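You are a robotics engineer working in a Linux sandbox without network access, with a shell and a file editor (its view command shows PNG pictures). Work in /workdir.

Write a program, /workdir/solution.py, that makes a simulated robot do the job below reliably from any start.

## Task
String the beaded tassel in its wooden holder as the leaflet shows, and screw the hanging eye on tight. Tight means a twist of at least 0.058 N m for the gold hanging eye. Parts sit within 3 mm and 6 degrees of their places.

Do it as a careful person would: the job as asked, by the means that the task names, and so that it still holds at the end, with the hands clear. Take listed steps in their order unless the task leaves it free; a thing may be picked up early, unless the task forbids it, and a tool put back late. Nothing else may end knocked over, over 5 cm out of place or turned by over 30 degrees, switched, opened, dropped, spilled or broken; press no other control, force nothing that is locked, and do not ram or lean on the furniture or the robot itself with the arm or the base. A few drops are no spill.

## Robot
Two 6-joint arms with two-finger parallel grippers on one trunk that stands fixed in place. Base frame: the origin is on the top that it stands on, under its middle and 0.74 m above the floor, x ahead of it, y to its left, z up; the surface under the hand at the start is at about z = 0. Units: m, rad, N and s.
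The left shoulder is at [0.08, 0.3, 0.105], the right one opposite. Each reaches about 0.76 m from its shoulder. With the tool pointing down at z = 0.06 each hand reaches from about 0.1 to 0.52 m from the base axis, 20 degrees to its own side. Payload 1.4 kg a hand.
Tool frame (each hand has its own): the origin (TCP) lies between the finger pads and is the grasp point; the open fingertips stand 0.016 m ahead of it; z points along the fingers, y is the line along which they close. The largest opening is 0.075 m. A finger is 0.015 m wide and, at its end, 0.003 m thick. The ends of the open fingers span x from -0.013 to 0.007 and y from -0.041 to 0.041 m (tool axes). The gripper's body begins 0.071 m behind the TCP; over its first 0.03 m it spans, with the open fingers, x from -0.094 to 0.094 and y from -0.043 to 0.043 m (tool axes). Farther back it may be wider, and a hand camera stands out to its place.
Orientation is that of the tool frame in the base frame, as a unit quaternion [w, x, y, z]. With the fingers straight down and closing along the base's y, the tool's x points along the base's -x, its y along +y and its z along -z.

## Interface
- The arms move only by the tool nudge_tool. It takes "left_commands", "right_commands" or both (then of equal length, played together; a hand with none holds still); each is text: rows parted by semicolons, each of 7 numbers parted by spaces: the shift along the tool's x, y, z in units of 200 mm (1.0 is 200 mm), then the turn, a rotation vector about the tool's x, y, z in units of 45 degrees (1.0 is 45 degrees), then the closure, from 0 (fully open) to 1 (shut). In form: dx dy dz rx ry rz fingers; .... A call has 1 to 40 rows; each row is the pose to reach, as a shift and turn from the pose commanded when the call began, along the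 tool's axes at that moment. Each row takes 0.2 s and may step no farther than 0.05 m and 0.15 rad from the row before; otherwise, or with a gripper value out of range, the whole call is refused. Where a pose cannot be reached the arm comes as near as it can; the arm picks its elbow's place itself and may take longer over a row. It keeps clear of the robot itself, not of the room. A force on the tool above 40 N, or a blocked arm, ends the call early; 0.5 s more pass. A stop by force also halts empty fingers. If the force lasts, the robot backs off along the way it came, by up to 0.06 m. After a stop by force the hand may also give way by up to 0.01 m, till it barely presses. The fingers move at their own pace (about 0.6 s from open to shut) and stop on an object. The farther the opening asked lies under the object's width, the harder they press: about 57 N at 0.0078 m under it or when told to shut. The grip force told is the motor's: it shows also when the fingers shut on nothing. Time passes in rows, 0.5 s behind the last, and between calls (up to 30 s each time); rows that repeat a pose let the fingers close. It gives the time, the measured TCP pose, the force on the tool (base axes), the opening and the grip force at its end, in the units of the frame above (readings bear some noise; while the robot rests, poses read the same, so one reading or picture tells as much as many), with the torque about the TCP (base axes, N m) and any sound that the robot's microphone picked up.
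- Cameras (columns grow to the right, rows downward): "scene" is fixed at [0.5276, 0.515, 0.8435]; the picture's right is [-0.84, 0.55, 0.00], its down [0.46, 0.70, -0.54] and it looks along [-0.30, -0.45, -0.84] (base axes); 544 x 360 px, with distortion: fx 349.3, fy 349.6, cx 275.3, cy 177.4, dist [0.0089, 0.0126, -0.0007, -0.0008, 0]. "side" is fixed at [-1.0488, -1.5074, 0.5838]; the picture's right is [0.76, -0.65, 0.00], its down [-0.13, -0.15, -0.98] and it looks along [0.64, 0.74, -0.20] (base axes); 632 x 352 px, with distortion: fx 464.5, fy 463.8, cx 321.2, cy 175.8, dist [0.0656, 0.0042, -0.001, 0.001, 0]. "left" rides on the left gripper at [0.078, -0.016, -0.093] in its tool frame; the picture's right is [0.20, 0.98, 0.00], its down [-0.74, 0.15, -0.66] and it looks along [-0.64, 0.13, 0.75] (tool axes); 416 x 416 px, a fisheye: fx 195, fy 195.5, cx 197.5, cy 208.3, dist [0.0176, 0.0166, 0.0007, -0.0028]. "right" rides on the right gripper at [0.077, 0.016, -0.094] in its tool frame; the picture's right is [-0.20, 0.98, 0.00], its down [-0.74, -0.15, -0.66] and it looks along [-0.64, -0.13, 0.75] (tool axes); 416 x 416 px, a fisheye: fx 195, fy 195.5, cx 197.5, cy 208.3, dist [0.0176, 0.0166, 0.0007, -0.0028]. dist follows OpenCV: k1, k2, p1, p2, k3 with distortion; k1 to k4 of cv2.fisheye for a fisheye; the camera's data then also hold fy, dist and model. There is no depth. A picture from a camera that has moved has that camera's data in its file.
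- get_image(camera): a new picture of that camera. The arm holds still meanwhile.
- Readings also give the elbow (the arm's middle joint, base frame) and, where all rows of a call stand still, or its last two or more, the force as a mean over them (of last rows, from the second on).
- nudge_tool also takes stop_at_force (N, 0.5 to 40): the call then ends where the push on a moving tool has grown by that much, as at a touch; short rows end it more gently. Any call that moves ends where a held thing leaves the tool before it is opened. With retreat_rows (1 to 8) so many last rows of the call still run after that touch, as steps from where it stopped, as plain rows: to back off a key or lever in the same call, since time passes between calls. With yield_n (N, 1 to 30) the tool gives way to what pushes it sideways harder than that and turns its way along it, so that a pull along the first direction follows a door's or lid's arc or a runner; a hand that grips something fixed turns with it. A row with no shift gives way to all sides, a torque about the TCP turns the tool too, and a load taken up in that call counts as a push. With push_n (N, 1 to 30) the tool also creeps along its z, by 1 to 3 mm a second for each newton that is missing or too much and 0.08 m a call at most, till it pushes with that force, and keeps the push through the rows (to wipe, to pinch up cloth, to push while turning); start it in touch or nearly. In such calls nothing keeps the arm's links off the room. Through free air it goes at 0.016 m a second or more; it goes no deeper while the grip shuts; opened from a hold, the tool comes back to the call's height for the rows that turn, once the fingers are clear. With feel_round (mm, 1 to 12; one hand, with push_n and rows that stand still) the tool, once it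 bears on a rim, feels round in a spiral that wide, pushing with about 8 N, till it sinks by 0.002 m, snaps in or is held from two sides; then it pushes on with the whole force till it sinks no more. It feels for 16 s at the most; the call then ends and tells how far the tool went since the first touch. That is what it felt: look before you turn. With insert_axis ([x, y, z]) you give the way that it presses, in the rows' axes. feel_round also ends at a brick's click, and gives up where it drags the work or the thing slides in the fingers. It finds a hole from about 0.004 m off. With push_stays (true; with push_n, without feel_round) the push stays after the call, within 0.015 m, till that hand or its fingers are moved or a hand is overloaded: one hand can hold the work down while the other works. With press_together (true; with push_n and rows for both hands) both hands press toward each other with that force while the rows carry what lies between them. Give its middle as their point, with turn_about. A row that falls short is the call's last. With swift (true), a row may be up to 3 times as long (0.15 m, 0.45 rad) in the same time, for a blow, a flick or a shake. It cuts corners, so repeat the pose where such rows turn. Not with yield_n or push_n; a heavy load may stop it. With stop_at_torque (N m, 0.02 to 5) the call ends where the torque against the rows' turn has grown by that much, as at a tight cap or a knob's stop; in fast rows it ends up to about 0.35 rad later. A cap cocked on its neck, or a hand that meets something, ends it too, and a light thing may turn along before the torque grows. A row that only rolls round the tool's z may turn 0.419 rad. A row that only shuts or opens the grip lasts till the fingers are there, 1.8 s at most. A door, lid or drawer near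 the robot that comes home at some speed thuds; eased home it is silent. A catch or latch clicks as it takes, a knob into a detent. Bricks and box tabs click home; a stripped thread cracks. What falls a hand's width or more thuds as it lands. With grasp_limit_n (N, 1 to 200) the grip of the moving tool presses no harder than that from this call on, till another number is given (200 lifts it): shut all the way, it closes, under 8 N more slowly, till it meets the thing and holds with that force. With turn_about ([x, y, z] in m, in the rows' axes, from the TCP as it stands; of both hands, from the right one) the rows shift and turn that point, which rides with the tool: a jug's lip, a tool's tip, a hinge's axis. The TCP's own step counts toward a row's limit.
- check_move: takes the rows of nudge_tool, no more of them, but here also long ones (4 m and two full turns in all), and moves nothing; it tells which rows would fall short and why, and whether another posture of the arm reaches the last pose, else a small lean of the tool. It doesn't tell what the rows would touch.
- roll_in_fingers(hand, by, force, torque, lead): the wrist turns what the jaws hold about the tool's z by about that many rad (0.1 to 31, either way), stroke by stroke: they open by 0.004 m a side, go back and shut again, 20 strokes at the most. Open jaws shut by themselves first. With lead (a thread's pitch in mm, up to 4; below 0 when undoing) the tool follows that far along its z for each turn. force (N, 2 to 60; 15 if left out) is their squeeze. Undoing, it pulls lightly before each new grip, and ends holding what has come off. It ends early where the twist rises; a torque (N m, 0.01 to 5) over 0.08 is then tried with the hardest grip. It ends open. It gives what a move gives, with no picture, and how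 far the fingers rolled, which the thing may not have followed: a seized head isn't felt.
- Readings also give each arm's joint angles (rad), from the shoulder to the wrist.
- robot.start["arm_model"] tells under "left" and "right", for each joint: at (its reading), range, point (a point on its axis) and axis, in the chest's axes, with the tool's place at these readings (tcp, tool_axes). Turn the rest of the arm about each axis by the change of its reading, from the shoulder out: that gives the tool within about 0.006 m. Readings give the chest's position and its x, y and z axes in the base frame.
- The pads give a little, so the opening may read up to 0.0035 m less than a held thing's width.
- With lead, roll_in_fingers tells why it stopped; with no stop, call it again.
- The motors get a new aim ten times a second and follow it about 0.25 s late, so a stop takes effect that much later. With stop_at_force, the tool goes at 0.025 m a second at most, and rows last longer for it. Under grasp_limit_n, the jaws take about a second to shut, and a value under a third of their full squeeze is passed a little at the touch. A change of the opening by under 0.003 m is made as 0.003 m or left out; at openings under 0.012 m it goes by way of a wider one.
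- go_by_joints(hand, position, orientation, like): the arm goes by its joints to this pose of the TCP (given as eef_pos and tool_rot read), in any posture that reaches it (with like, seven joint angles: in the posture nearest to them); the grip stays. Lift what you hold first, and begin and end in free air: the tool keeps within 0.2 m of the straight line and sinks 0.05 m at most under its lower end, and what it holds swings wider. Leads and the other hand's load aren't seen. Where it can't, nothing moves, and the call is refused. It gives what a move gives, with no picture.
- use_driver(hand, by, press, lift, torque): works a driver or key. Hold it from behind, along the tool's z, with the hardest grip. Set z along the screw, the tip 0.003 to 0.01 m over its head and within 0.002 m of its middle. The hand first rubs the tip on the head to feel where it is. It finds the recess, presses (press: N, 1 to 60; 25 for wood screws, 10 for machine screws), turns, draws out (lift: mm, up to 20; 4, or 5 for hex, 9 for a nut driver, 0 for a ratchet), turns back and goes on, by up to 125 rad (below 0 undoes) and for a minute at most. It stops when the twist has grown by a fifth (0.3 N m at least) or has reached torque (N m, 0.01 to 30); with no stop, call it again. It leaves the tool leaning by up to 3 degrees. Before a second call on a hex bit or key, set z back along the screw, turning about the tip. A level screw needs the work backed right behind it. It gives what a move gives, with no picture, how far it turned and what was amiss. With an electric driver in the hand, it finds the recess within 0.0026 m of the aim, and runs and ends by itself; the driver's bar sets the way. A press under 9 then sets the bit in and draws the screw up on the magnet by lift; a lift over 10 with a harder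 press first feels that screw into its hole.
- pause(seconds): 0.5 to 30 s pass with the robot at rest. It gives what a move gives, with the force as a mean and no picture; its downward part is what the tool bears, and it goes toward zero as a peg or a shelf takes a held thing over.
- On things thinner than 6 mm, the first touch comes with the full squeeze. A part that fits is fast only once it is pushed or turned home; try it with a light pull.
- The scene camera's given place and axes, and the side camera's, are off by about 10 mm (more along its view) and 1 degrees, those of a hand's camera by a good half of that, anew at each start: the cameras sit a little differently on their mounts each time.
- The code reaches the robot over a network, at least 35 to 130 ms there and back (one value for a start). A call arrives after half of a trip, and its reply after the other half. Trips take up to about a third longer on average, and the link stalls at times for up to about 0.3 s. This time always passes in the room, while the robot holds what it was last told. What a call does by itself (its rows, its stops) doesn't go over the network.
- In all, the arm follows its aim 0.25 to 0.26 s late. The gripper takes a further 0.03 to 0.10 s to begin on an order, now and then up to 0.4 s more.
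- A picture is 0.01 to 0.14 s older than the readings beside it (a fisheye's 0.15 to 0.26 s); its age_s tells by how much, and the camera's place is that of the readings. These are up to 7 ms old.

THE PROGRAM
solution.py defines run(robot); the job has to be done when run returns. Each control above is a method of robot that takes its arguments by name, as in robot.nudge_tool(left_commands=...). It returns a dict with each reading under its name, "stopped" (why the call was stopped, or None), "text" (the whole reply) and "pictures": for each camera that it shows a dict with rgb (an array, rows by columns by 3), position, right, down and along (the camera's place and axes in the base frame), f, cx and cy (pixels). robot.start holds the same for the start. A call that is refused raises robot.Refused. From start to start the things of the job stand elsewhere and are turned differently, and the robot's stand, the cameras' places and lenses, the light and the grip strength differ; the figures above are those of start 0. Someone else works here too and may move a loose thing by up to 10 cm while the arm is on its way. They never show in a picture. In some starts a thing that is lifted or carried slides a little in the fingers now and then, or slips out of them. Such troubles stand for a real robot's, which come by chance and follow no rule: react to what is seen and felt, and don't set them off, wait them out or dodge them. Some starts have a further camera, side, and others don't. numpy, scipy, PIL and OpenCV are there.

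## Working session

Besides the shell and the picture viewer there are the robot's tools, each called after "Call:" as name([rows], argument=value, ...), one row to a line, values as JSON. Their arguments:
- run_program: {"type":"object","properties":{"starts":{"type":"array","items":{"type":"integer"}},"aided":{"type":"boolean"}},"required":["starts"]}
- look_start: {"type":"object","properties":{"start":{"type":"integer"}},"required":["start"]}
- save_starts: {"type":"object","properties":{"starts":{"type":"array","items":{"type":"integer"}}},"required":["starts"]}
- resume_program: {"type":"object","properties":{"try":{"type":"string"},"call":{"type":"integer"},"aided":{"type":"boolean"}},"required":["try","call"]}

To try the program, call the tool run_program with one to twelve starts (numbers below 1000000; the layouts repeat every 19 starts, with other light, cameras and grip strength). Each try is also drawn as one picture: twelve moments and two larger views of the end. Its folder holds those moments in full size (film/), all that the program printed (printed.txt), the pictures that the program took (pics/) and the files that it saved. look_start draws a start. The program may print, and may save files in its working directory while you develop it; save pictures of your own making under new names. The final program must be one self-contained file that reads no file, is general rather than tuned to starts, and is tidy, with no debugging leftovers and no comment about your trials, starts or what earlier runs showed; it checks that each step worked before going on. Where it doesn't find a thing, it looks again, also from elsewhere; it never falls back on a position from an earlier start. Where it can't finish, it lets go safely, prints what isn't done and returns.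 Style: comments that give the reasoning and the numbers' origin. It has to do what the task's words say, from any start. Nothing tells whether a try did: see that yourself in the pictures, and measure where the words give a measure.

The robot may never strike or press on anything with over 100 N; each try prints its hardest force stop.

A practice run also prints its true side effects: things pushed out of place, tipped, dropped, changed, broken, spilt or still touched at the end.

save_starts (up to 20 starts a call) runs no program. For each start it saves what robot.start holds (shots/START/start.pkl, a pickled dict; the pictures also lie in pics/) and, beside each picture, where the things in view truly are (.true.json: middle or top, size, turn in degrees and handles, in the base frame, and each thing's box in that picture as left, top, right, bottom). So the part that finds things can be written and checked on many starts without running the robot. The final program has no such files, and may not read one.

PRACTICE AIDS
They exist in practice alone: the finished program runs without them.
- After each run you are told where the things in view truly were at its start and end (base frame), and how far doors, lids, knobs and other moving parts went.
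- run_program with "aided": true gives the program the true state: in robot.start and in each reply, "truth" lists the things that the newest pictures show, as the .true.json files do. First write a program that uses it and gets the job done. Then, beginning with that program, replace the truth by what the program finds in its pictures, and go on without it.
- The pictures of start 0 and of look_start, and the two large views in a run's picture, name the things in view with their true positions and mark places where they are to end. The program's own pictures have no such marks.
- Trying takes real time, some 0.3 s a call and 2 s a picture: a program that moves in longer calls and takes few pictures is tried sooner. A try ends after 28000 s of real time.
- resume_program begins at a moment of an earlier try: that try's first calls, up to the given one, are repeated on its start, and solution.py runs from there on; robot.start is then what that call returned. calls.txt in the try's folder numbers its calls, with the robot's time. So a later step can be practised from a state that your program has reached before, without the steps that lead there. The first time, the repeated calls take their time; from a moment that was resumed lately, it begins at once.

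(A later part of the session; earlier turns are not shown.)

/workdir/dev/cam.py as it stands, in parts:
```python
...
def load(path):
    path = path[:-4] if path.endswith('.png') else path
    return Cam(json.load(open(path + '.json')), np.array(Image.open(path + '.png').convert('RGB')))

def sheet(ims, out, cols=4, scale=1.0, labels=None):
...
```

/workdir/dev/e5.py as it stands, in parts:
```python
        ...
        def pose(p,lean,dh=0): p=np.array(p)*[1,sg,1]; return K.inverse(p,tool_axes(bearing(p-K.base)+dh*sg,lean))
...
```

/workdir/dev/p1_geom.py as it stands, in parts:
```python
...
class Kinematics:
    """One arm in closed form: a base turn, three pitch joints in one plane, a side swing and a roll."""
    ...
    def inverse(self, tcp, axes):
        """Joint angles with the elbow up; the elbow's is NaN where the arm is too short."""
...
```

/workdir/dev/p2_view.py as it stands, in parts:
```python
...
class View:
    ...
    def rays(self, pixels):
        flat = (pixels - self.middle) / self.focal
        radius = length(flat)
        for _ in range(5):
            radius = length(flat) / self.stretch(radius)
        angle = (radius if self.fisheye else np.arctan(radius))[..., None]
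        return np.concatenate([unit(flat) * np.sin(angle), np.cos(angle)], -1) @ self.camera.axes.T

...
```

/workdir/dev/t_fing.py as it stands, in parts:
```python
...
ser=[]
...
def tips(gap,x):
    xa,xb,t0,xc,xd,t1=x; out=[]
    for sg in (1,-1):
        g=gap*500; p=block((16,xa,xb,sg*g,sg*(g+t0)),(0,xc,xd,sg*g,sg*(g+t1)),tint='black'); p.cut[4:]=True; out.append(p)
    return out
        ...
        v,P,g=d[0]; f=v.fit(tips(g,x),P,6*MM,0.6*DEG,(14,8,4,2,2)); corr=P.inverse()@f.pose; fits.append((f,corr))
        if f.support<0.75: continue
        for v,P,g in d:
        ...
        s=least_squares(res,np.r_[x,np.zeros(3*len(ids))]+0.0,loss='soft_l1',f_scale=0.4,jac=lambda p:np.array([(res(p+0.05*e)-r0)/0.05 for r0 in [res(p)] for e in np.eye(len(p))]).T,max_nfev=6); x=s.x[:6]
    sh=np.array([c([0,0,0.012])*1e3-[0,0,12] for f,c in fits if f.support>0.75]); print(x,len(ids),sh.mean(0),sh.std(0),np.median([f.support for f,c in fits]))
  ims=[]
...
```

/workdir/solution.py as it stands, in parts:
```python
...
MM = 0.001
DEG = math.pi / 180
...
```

View /workdir/v/a.png

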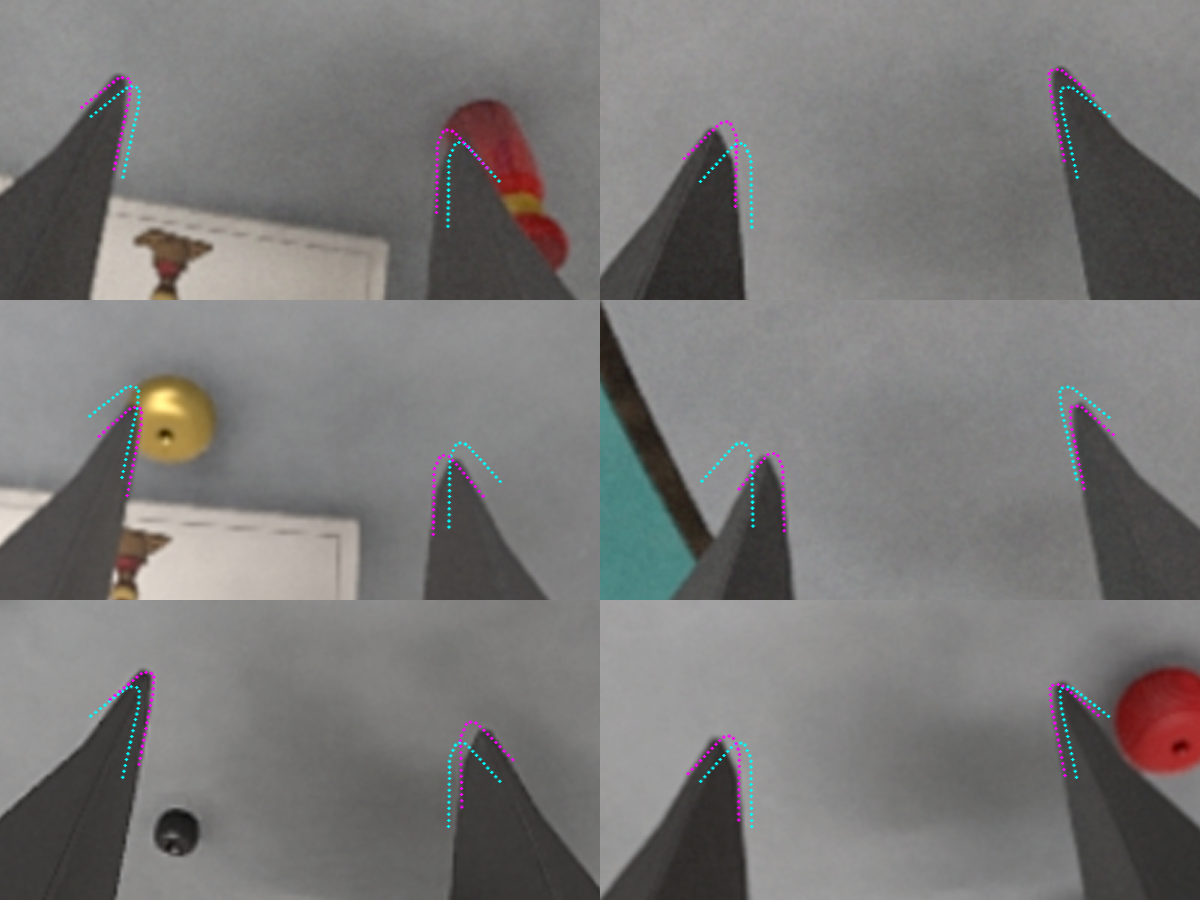

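```bash
cd /workdir/dev; sed -i 's/if f.support<0.75: continue/if f.support<(0.45,0.6,0.7,0.7)[it]: continue/; s/if f.support>0.75\]/if f.support>0.6]/' t_fing.py; time python3 t_fing.py
```

```text
left [ 77.43 -16.   -92.89] [0.6  0.59 0.2 ] [0.04 0.06 0.06]
right [ 77.31  15.98 -93.55] [1.22 1.02 1.3 ] [0.04 0.06 0.06]
[  1.08   4.17   3.76 -12.03   6.74   5.23] 41 [-6.4  0.5  7.3] [3.89 3.34 4.64] 0.5809143686502176
[ -3.61   6.11   2.63 -18.84   6.03   5.69] 41 [-2.08 -0.35  5.22] [5.44 3.41 4.79] 0.7735849056603774
[ -4.81   5.98   2.7  -19.12   6.27   5.41] 41 [-0.95 -0.29 -0.25] [5.38 3.41 4.97] 1.0
[ -4.81   5.98   2.7  -19.12   6.27   5.41] 41 [-0.77 -0.29 -0.21] [5.38 3.41 4.96] 1.0
real	0m30.239s
user	0m31.418s
sys	0m0.132s
```

View /workdir/v/a.png

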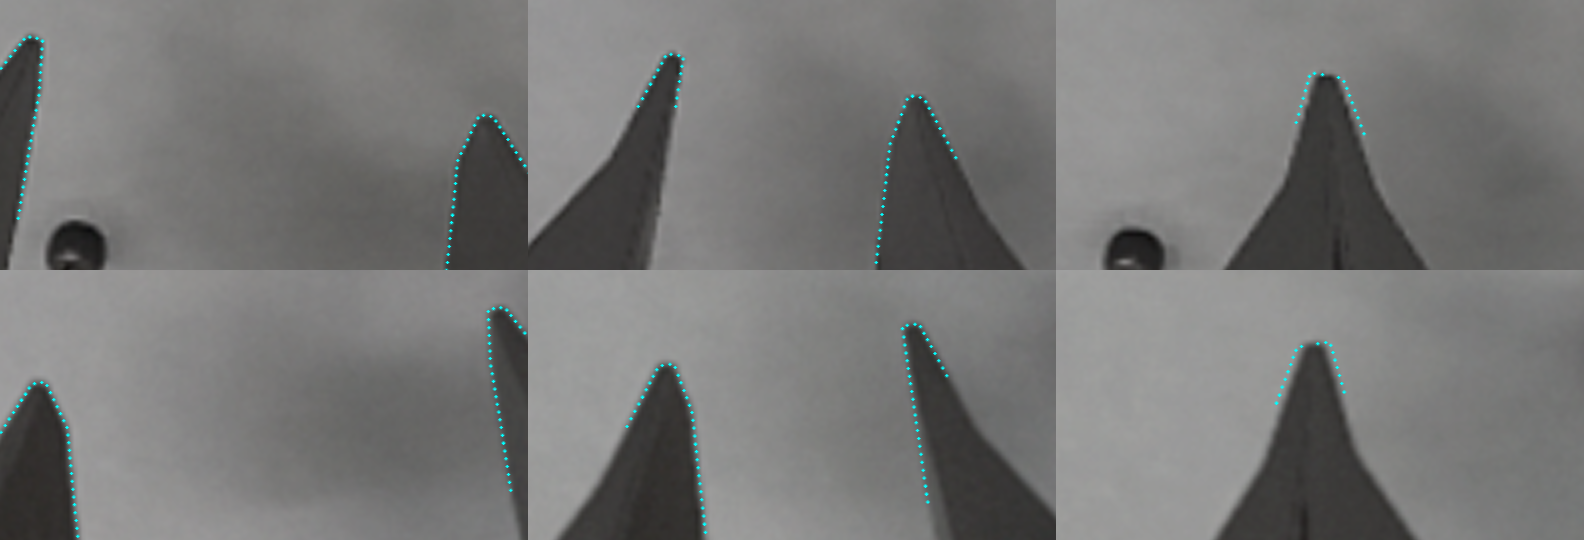

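```bash
cd /workdir/dev; cat t_cal.py t_obs.py; cat e3.py | head -60; ls ../runs/004_start4/pics | tr '\n' ' '
```

```text
from vis0 import *
import sys
np.set_printoptions(precision=2,suppress=True,linewidth=190)
JJ=(0,1,3,4,5,6)
def frames(K,q):
    R,t=np.eye(3),np.zeros(3); out=[]
    for k in JJ:
        Rk=turn(unit(K.axis[k])*(q[k]-K.at[k])); t=t+R@(K.point[k]-Rk@K.point[k]); R=R@Rk
        out.append((R@K.point[k]+t,R@unit(K.axis[k]),R,t))
    return out
def grav(K,q):
    fr=frames(K,q); p=K.point
    com=[p[0],(p[1]+p[3])/2,(p[3]+p[4])/2,(p[4]+p[5])/2,(p[5]+p[6])/2, K.tcp+K.axes@[-0.04,0,-0.085]]; m=[0.1,1.24,0.85,0.46,0.35,0.55]
    W=[f[2]@c+f[3] for f,c in zip(fr,com)]
    return np.array([sum(np.cross(W[j]-fr[i][0],-9.81*m[j]*UP)@fr[i][1] for j in range(i,6)) for i in range(6)])
def jac(K,q,p):
    return np.array([np.r_[np.cross(f[1],p-f[0]),f[1]] for f in frames(K,q)]).T
if __name__=='__main__':
 for run in sys.argv[2:]:
  D=pickle.load(open(f'obs_{run}.pkl','rb')); st=D['start']
  for h in ('left','right'):
    K=Kinematics(st['arm_model'][h],np.array(st['chest position'])); O=[o for o in D['obs'] if o['hand']==h]
    prev=K.at
    for o in O:
        o['g']=grav(K,o['q']); o['J']=jac(K,o['q'],o['camp']); o['dir']=np.sign(o['q']-prev)[list(JJ)]; prev=o['q']
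    lm=sorted({x[1] for o in O for x in o['obs']})
    mode=sys.argv[1]
    def f(x,det=False):
        off,comp,back,sg,mount=x[:6],x[6:12],x[12:18],x[18:24],x[24:30]; L=x[31:].reshape(-1,3); r=[]; rr=[]
        for o in O:
            dq=np.radians(off+('c' in mode)*comp*o['g']+('b' in mode)*back*o['dir']+('s' in mode)*sg*np.tanh(o['g']/0.05)); d=o['J']@dq
            Rc=turn(d[3:])@o['camR']@turn(np.radians(mount[3:])); pc=o['camp']+d[:3]+o['camR']@mount[:3]*1e-3
            for nm,P,X,_,_ in o['obs']:
                Y=(np.array(P)+L[lm.index(P)]*1e-3-pc)@Rc; r+=list((unit(Y)-unit(X))*195/0.4); rr.append((list(BEADS).index(nm),195*BEADS[nm][1]/2*(1/np.linalg.norm(X)-1/np.linalg.norm(Y)),np.linalg.norm(Y)))
        if det: return np.array(r).reshape(-1,3)*0.4,np.array(rr)
        return np.r_[r,off/3,comp/5,back/2,sg/2,mount/[5,5,7,.7,.7,.7],x[30],(L/[.3,.3,.1]).ravel()]
    s=least_squares(f,np.zeros(31+3*len(lm)),loss='cauchy',f_scale=2.5); x=s.x; r,rr=f(x,True)
    n=np.linalg.norm(r,axis=1); print(run,h,'rms px',np.percentile(n,[50,75,90]),(n>3).sum(),len(n),'radius bias',np.array([np.median(rr[rr[:,0]==k,1]) for k in range(6)]),'\n  off',x[:6],'comp',x[6:12],'\n  back',x[12:18],'sign',x[18:24],'mount',x[24:30])
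 print(np.array([o['g'] for o in O]).mean(0),np.array([o['g'] for o in O]).std(0))
from vis0 import *
import sys
np.set_printoptions(precision=2,suppress=True,linewidth=170)
for run in sys.argv[1:]:
  d=pickle.load(open(f'../runs/{run}/log.pkl','rb')); out=[]
  for i,e in enumerate(d['log']):
    c=prep(Cam(e['pic'])); B=blobs(c); obs=[]
    for j,t in enumerate(e['truth']):
        if t['name'] not in BEADS: continue
        P=np.array(t['centre']); P[2]=BEADS[t['name']][2]/2; uv=c.project(P); dist=np.linalg.norm(P-c.p); r=195*BEADS[t['name']][1]/2/dist
        if np.linalg.norm(uv-c.K[:2,2])>215: continue
        cand=[b for b in B if b[0]==BEADS[t['name']][0] and np.linalg.norm(b[1]-uv)<25 and 0.6<b[2]/r<1.3]
        if len(cand)!=1: continue
        u=cand[0][1]
        if np.linalg.norm(u-c.K[:2,2])>210-r or u.min()<r+2 or u.max()>414-r: continue
        X,inl,rms,st=fit_bead(c,t['name'],c.p+c.ray(u)*dist)
        if inl>0.85: obs.append((t['name'],tuple(P),(X-c.p)@c.R,inl,rms))
    out.append(dict(hand=e['hand'],q=e['q'],p=e['p'],R=e['R'],cp=e['cp'],cR=e['cR'],camp=c.p,camR=c.R,obs=obs,F=e['F'],T=e['T']))
  print([len(o['obs']) for o in out], np.median([x[4] for o in out for x in o['obs']]))
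  pickle.dump(dict(obs=out,start=d['start']),open(f'obs_{run}.pkl','wb'))
import pickle
def run(robot):
    L = Arm(robot, 'left'); Rr = Arm(robot,'right'); log=[]
    def shot(A,tag=''):
        r=robot.get_image(camera=A.hand)
        log.append(dict(hand=A.hand,tag=tag,pic=r['pictures'][A.hand],truth=r.get('truth'),q=A.q,p=A.p,R=A.R,cp=A.cp,cR=A.cR,F=A.F,T=A.T,gap=A.gap,all={k:v for k,v in A.r.items() if k not in('pictures','truth','text')}))
    rng=np.random.default_rng(int(robot.start['left_eef_pos'][2]*1e4))
    T=robot.start['truth']
    sk=np.array([t['centre'] for t in T if 'skirt' in t['name']][0]); leaf=np.array([t['centre'] for t in T if 'leaflet' in t['name']][0])
    for A in (L,Rr):
        sg=1 if A.hand=='left' else -1
        A.go(A.cp+[-0.01,0,0.04]); A.go([0.33,0.29*sg,0.26],tool_axes(0,0.45))
    for A in (L,Rr):
        sg=1 if A.hand=='left' else -1
        n=0
        while n<26:
            p=np.array([rng.uniform(0.2,0.40),sg*rng.uniform(-0.05,0.3),rng.choice([0.08,0.14,0.24])])
            R=tool_axes(A.heading(p)+rng.uniform(-0.7,0.7),rng.uniform(0,0.6))
            if A.K.slack(p,R)<0.05: continue
            pts=[a+B@np.array(o) for a,B in [(A.cp+(p-A.cp)*t,turn(turn_vector(R@A.cR.T)*t)@A.cR) for t in np.linspace(0,1,8)] for o in ([0,0,0],[0.09,0,-0.08],[-0.06,0,-0.09])]
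            if min(np.hypot(*(x-sk)[:2]) if x[2]<0.22 else 1 for x in pts)<0.085 or min(x[2] for x in pts)<0.06 or max(x[0] for x in pts)>leaf[0]-0.14: continue
            if min(A.K.slack(A.cp+(p-A.cp)*t,turn(turn_vector(R@A.cR.T)*t)@A.cR) for t in np.linspace(0,1,8))<0.0: continue
            A.go(p,R,hold=2); shot(A); n+=1
        A.go([*A.cp[:2],0.26],tool_axes(A.heading(A.cp),0.6)); A.go([0.33,0.29*sg,0.26],tool_axes(0,0.45))
    # the left gripper seen by the right camera
    L.go([0.30,0.07,0.25],tool_axes(-0.75,0.5)); Rr.go([0.25,-0.07,0.29],tool_axes(0.85,0.8)); shot(Rr,'grip')
    Rr.go([0.22,-0.06,0.24],tool_axes(0.85,1.2)); shot(Rr,'grip')
    L.go([0.30,0.07,0.25],tool_axes(-1.6,0.8)); shot(Rr,'grip')
    L.go([0.30,0.07,0.25],tool_axes(-1.9,1.3),grip=0.7); shot(Rr,'grip')
    L.go([0.30,0.07,0.25],tool_axes(-0.5,0.8),grip=0.7); shot(Rr,'grip')
    pickle.dump(dict(log=log,start={k:v for k,v in robot.start.items()}),open('log.pkl','wb'))
000_left.json 000_left.png 000_right.json 000_right.png 000_scene.json 000_scene.png 000_side.json 000_side.png 007_left.json 007_left.png 013_left.json 013_left.png 019_left.json 019_left.png 025_left.json 025_left.png 031_left.json 031_left.png 037_left.json 037_left.png 103_right.json 103_right.png 
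```

```bash
cd /workdir/dev; cat > t_a.py <<'E'
from dv import *
fs=sorted(glob.glob('../runs/004_start4/pics/0[0-3][1-9]_left.png'))
sheet(fs,'../v/a.png',3,1.25,[f[-12:] for f in fs])
T=json.load(open('../shots/4/pics/000_scene.true.json'))
print(T if len(str(T))<2500 else str(T)[:2500])
E
python3 t_a.py
```

```text
{'time_s': 0.0, 'things': [{'name': 'red tassel skirt', 'centre': [0.437, -0.162, 0.099], 'size': [0.036, 0.036, 0.198], 'yaw': 138.0, 'tilt': 0, 'foot_top_z': [0.0, 0.198], 'box': [230, 82, 247, 155]}, {'name': 'gold bell cap', 'centre': [0.254, 0.146, 0.008], 'size': [0.04, 0.04, 0.016], 'yaw': 66.0, 'tilt': 0, 'foot_top_z': [0.0, 0.016], 'box': [184, 268, 205, 290]}, {'name': 'red cord mould', 'centre': [0.15, -0.049, 0.012], 'size': [0.036, 0.036, 0.024], 'yaw': 171.0, 'tilt': 0, 'foot_top_z': [0.0, 0.024], 'box': [292, 233, 311, 252]}, {'name': 'gold spacer ring', 'centre': [0.393, -0.301, 0.005], 'size': [0.024, 0.024, 0.009], 'yaw': -31.0, 'tilt': 0, 'foot_top_z': [0.0, 0.009], 'box': [286, 123, 295, 132]}, {'name': 'green bead', 'centre': [0.313, 0.254, 0.011], 'size': [0.029, 0.029, 0.021], 'yaw': 133.0, 'tilt': 0, 'foot_top_z': [0.0, 0.021]}, {'name': 'gold spacer ring', 'centre': [0.333, 0.17, 0.005], 'size': [0.024, 0.024, 0.009], 'yaw': 31.0, 'tilt': 0, 'foot_top_z': [0.0, 0.009], 'box': [151, 257, 164, 269]}, {'name': 'white bead', 'centre': [0.366, -0.24, 0.009], 'size': [0.024, 0.024, 0.018], 'yaw': -1.0, 'tilt': 0, 'foot_top_z': [0.0, 0.018], 'box': [278, 139, 288, 149]}, {'name': 'black bead', 'centre': [0.178, 0.258, 0.008], 'size': [0.02, 0.02, 0.015], 'yaw': -153.0, 'tilt': 0, 'foot_top_z': [0.0, 0.015]}, {'name': 'gold hanging eye', 'centre': [0.398, -0.094, 0.009], 'size': [0.021, 0.019, 0.032], 'yaw': -76.0, 'tilt': 90, 'foot_top_z':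 [-0.002, 0.021], 'box': [223, 165, 237, 175]}, {'name': 'beaded tassel leaflet', 'centre': [0.646, -0.051, 0.133], 'size': [0.42, 0.193, 0.265], 'yaw': -90.0, 'tilt': 0, 'foot_top_z': [0.0, 0.265], 'box': [11, -7, 234, 191]}]}
```

View /workdir/v/a.png

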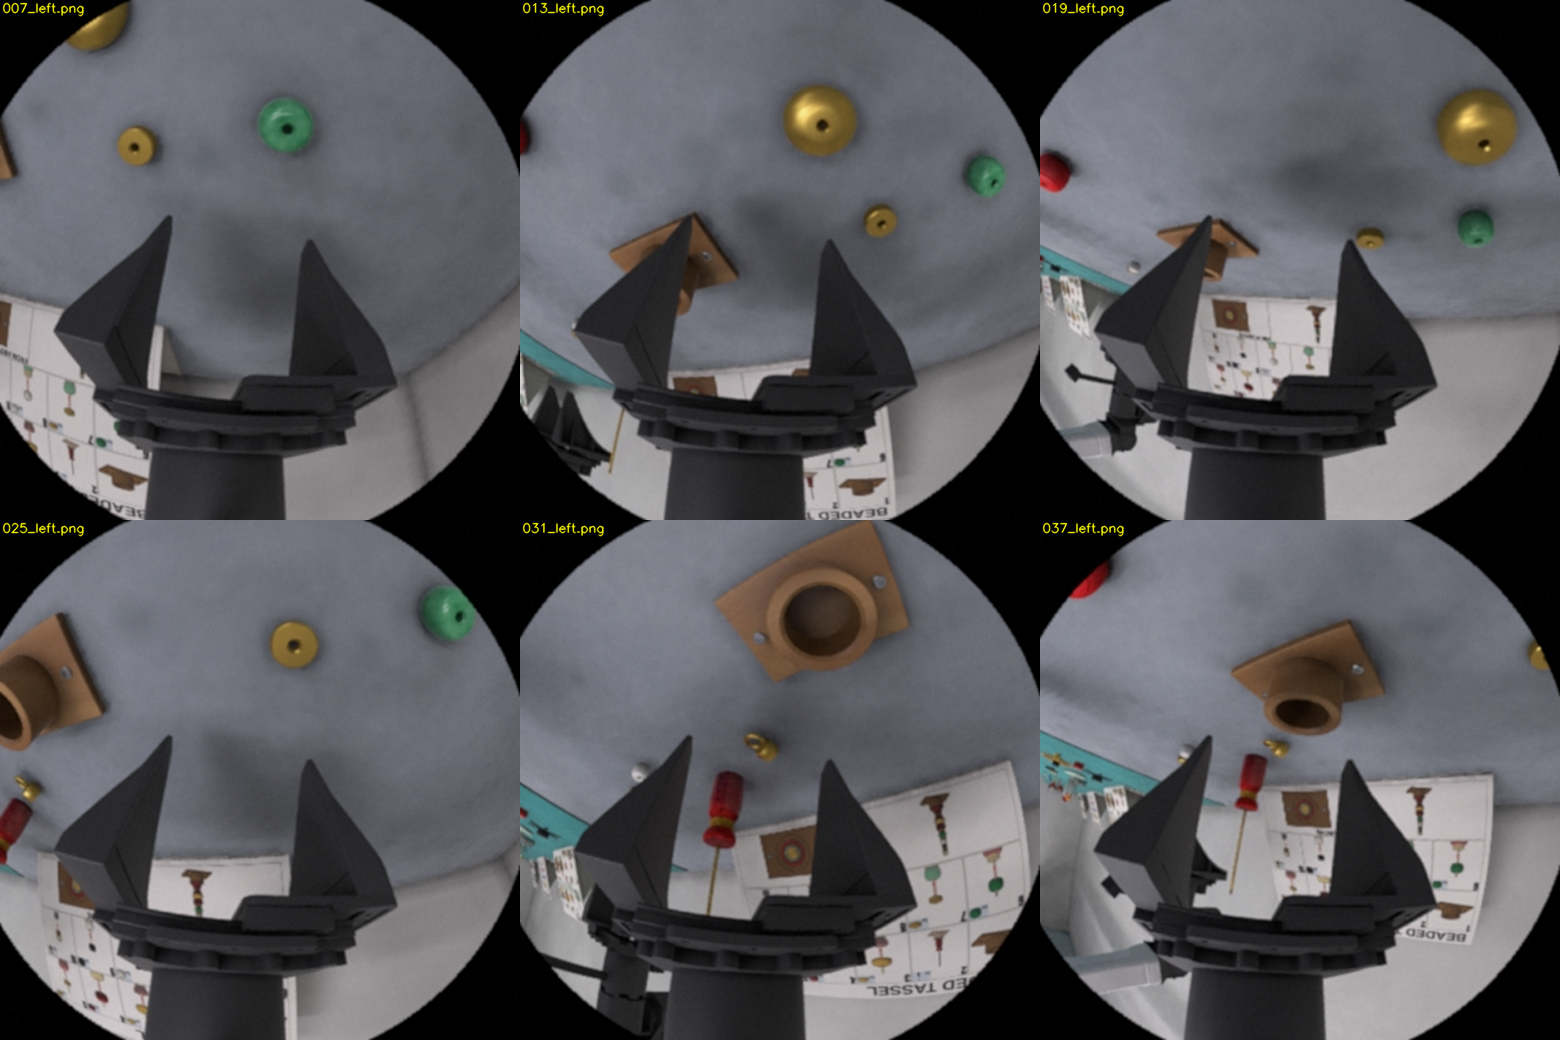

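```bash
cd /workdir/dev; python3 t_cal.py cb 005_start10 005_start29 005_start48; python3 - <<'E'
import pickle
st=pickle.load(open('/workdir/shots/0/start.pkl','rb'))
import numpy as np
print(np.round(st['arm_model']['left']['range'],2).tolist(), np.round(st['arm_model']['right']['range'],2).tolist())
from dv import *
K=Kinematics(st['arm_model']['left'],np.array(st['chest position'])); print({k:np.round(v,4) for k,v in vars(K).items() if k not in('range','axes')})
print({k:v for k,v in st['pictures']['left'].items() if k!='rgb'})
E
```

```text
005_start10 left rms px [0.63 0.85 1.04] 0 67 radius bias [-0.02  0.14 -0.32 -0.13   nan -0.02] 
  off [-0.06 -0.49  0.57 -2.41 -1.98 -0.71] comp [-0.    0.1   0.12 -0.73 -1.86 -1.88] 
  back [-0.07 -0.06 -0.04 -0.02 -0.09  0.01] sign [-0.  0.  0.  0.  0.  0.] mount [-2.22  3.48 -0.78 -1.04 -0.32  0.16]
005_start10 right rms px [0.79 1.15 1.59] 4 91 radius bias [ 0.04  0.77 -0.65 -0.49  0.32 -0.27] 
  off [ 0.19  1.33  1.57 -0.9   1.16 -1.4 ] comp [ 0.    0.01 -0.42  0.36 -1.41  0.18] 
  back [-0.09 -0.15 -0.02 -0.12 -0.13 -0.22] sign [ 0. -0.  0.  0. -0. -0.] mount [ 4.78 -0.7  -0.21 -0.5   0.19 -0.34]
005_start29 left rms px [0.73 1.19 1.84] 3 78 radius bias [-0.21 -0.05 -0.62 -0.24   nan  0.02] 
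  off [-0.42 -2.59  2.63 -3.04 -2.67 -1.16] comp [-0.    0.23 -0.08  0.08  2.63 -0.1 ] 
  back [-0.1  -0.09 -0.02 -0.05 -0.08 -0.22] sign [ 0.  0. -0.  0.  0.  0.] mount [-0.95  5.47  5.72  0.25 -0.07  0.67]
005_start29 right rms px [0.46 0.79 1.13] 7 95 radius bias [ 0.23  0.48 -0.5  -0.28 -0.03 -0.13] 
  off [ 0.12  0.3   0.24 -0.93  0.66 -1.27] comp [-0.    0.07 -0.09  0.59 -0.2   0.44] 
  back [-0.14 -0.07  0.04 -0.08 -0.13 -0.19] sign [-0. -0.  0.  0.  0.  0.] mount [ 1.28 -0.06  0.36  0.03  0.15 -0.28]
005_start48 left rms px [0.48 0.75 1.06] 0 71 radius bias [-0.19 -0.05 -0.64 -0.27 -1.69 -0.07] 
  off [-0.05 -1.47  1.06 -2.3  -2.01 -0.79] comp [-0.    0.15  0.08  0.17  1.84 -0.03] 
  back [-0.13 -0.02  0.02 -0.01 -0.19 -0.23] sign [-0.  0. -0. -0. -0. -0.] mount [-4.71  6.24  9.   -0.87 -0.21 -0.02]
005_start48 right rms px [0.51 0.92 1.54] 7 97 radius bias [ 0.07  0.35 -0.72 -0.28  0.05 -0.16] 
  off [ 0.36  0.17  2.35 -1.85  0.97  0.32] comp [ 0.    0.03 -0.3   0.52 -1.6   0.2 ] 
  back [-0.16 -0.03  0.01 -0.09 -0.2  -0.19] sign [-0.  0.  0.  0.  0. -0.] mount [-1.26  6.53  6.55  0.15  0.73 -0.55]
[ 0.    4.02  4.85  0.58 -0.01 -0.  ] [0.   2.4  0.31 0.33 0.06 0.  ]
[[-2.58, 3.02], [-1.54, 2.06], [0.0, 0.0], [0.03, 3.05], [-1.54, 1.54], [0.03, 3.11], [-2.06, 2.06]] [[-2.58, 3.02], [-1.54, 2.06], [0.0, 0.0], [0.03, 3.05], [-1.54, 1.54], [0.03, 3.11], [-2.06, 2.06]]
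{'tcp': array([0.4 , 0.29, 0.11]), 'side': np.float64(-1.0), 'base': array([0.06, 0.3 , 0.1 ]), 'offset': np.float64(0.02), 'upper': np.float64(0.2641), 'fore': np.float64(0.2522), 'crank': np.float64(0.2402), 'link': np.float64(0.074), 'hand': array([ 0.04, -0.  ,  0.17])}
{'position': array([0.32, 0.28, 0.21]), 'right': array([-0.21,  0.98, -0.01]), 'down': array([0.74, 0.17, 0.65]), 'along': array([ 0.64,  0.13, -0.76]), 'f': 195.0, 'cx': 197.5, 'cy': 208.3, 'fy': 195.5, 'dist': array([ 0.02,  0.02,  0.  , -0.  ]), 'model': 'fisheye', 'age_s': 0.168}
numpy/_core/fromnumeric.py:3860: RuntimeWarning: Mean of empty slice.
  return _methods._mean(a, axis=axis, dtype=dtype,
numpy/_core/_methods.py:144: RuntimeWarning: invalid value encountered in scalar divide
  ret = ret.dtype.type(ret / rcount)
```

```bash
cd /workdir/dev; cat > t_a.py <<'E'
from t_fing import *
ims=[]
for h,d in ser[:2]:
  for v,P,g in (d[0],d[4]):
    im=(np.clip(v.image*1.0,0,1)**0.7*255).astype(np.uint8); o=cv2.resize(im[150:416,30:390],None,fx=2,fy=2,interpolation=cv2.INTER_CUBIC)
    for x in range(40,390,20):
        cv2.line(o,((x-30)*2,0),((x-30)*2,6),(255,0,0)); cv2.putText(o,str(x),((x-30)*2-10,18),0,0.35,(255,0,0))
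    for y in range(160,416,20):
        cv2.line(o,(0,(y-150)*2),(6,(y-150)*2),(255,0,0)); cv2.putText(o,str(y),(8,(y-150)*2+4),0,0.35,(255,0,0))
    ims.append(o); print(h,g)
sheet(ims,'../v/a.png',2)
lg=pickle.load(open('../runs/005_start10/log.pkl','rb'))['log']
sheet([e['pic']['rgb'] for e in lg if e['tag']=='grip'],'../v/b.png',3,1.25)
E
python3 t_a.py
```

```text
left [ 77.43 -16.   -92.89] [0.6  0.59 0.2 ] [0.04 0.06 0.06]
right [ 77.31  15.98 -93.55] [1.22 1.02 1.3 ] [0.04 0.06 0.06]
left 0.0749
left 0.0
right 0.0749
right 0.0
```

View /workdir/v/a.png

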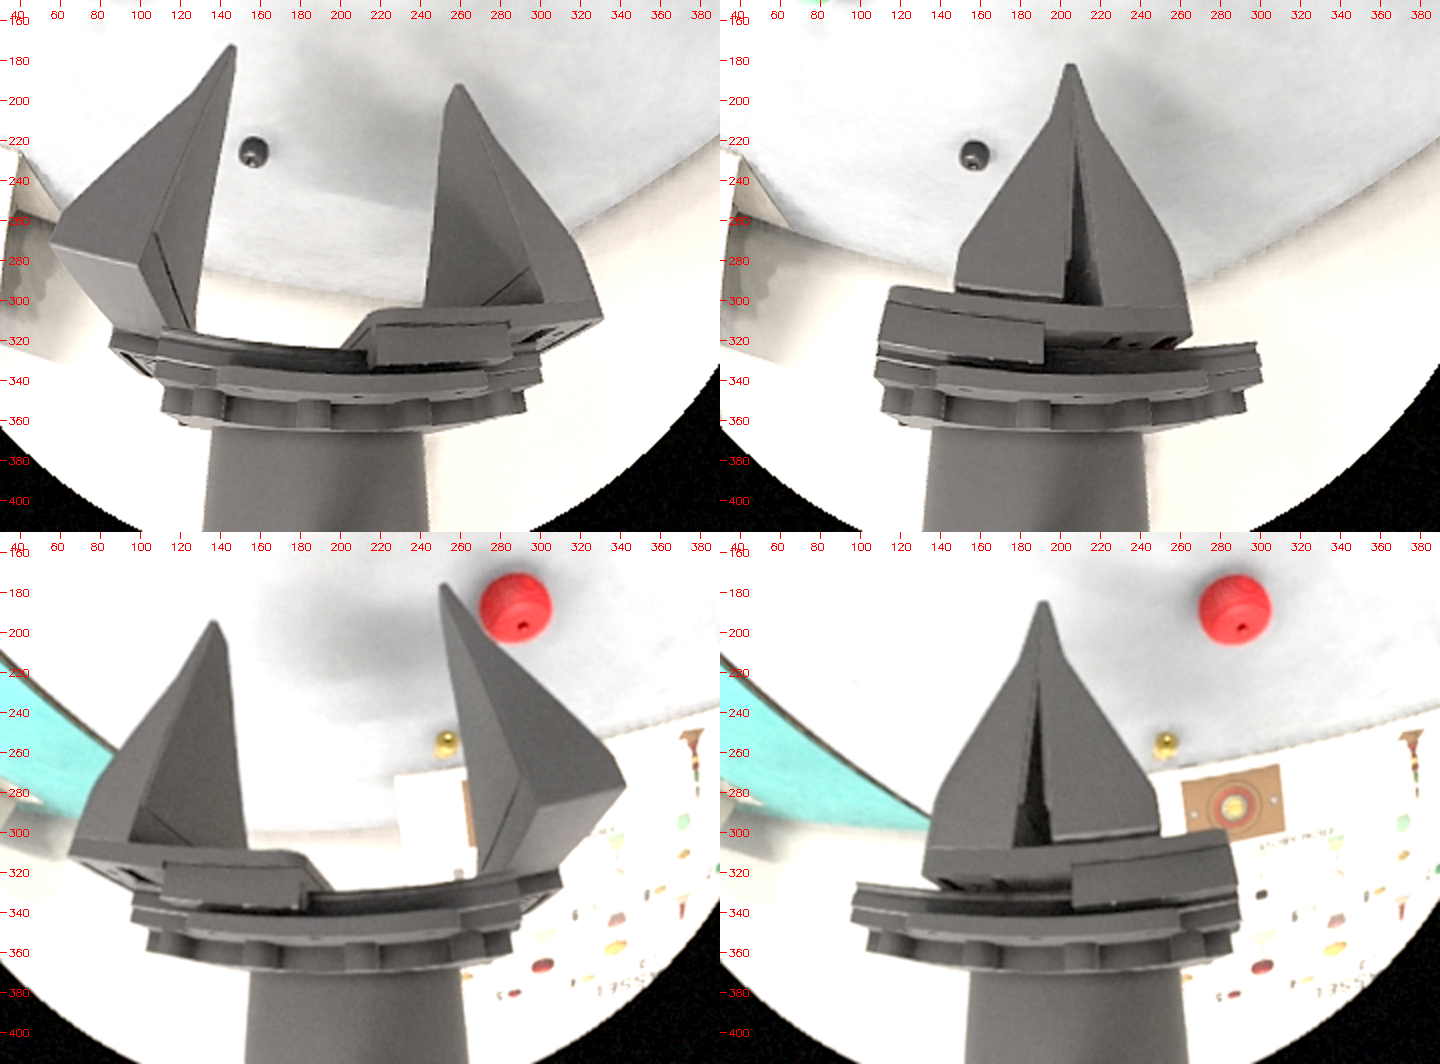

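View /workdir/v/b.png

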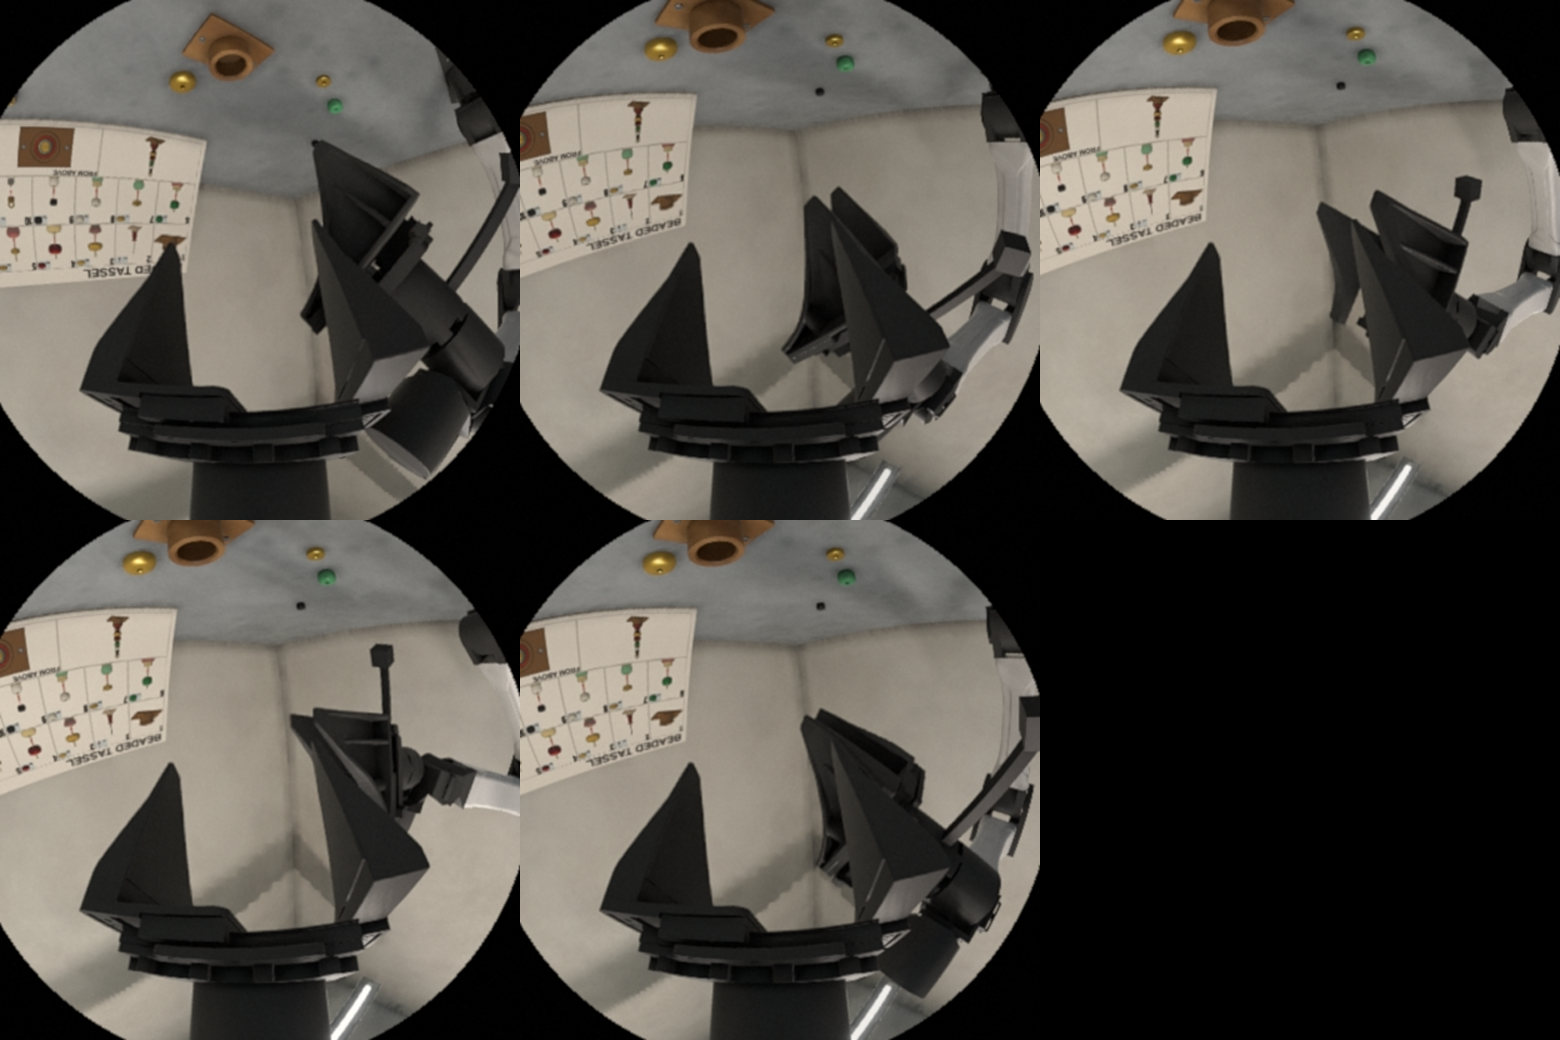

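```bash
cd /workdir/dev; cat > t_a.py <<'E'
from t_fing import *
x=np.array([-4.8,6,2.7,-19.1,6.3,5.4])
def cal(d):
    v,P,g=d[0]; f=v.fit(tips(g,x),P,6*MM,0.6*DEG,(14,8,4,2,2)); return f.pose.inverse()@v.camera
CL=cal(ser[0][1]); CR=cal(ser[1][1]); vl=ser[0][1][0][0]; vr=ser[1][1][0][0]
def ray(v,C,u): return C.at, C.axes@v.camera.axes.T@v.rays(np.array(u,float))
def tri(a,b):
    A=sum(np.eye(3)-np.outer(d,d) for p,d in (a,b)); B=sum((np.eye(3)-np.outer(d,d))@p for p,d in (a,b)); return np.linalg.solve(A,B)*1e3
for nm,sg,o,s in [('outer corner',-1,(55,273.5),(148.5,295)),('inner corner',-1,(99.5,282),(201.5,299)),('kink',-1,(126,197),(195,212)),('rack outer',1,(331.5,308.5),(266,317.5)),('rack inner',1,(215,306),(115,293.5)),('shoulder',1,(318,268),(257,272))]:
    p,d=ray(vl,CL,o); print(nm,tri((p-sg*0.0375*Y,d),ray(vl,CL,s)))
for nm,l,r in [('rail +y',(298,321),(282,318)),('rail -y',(109,322),(97,325)),('plate +y',(293,355),(286,361)),('plate -y',(111,354),(104,360))]:
    print(nm,tri(ray(vl,CL,l),ray(vr,CR,r)))
E
python3 t_a.py | tail -10
```

```text
outer corner [  6.55 -23.14 -62.48]
inner corner [  7.56  -4.02 -62.1 ]
kink [  6.42  -6.27 -13.53]
rack outer [  5.91  21.96 -68.95]
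rack inner [  4.33 -35.62 -63.7 ]
shoulder [  6.73  21.63 -47.06]
rail +y [ 11.75  32.36 -72.99]
rail -y [  9.43 -34.32 -74.08]
plate +y [  3.3   32.94 -85.52]
plate -y [  2.01 -33.27 -85.15]
```

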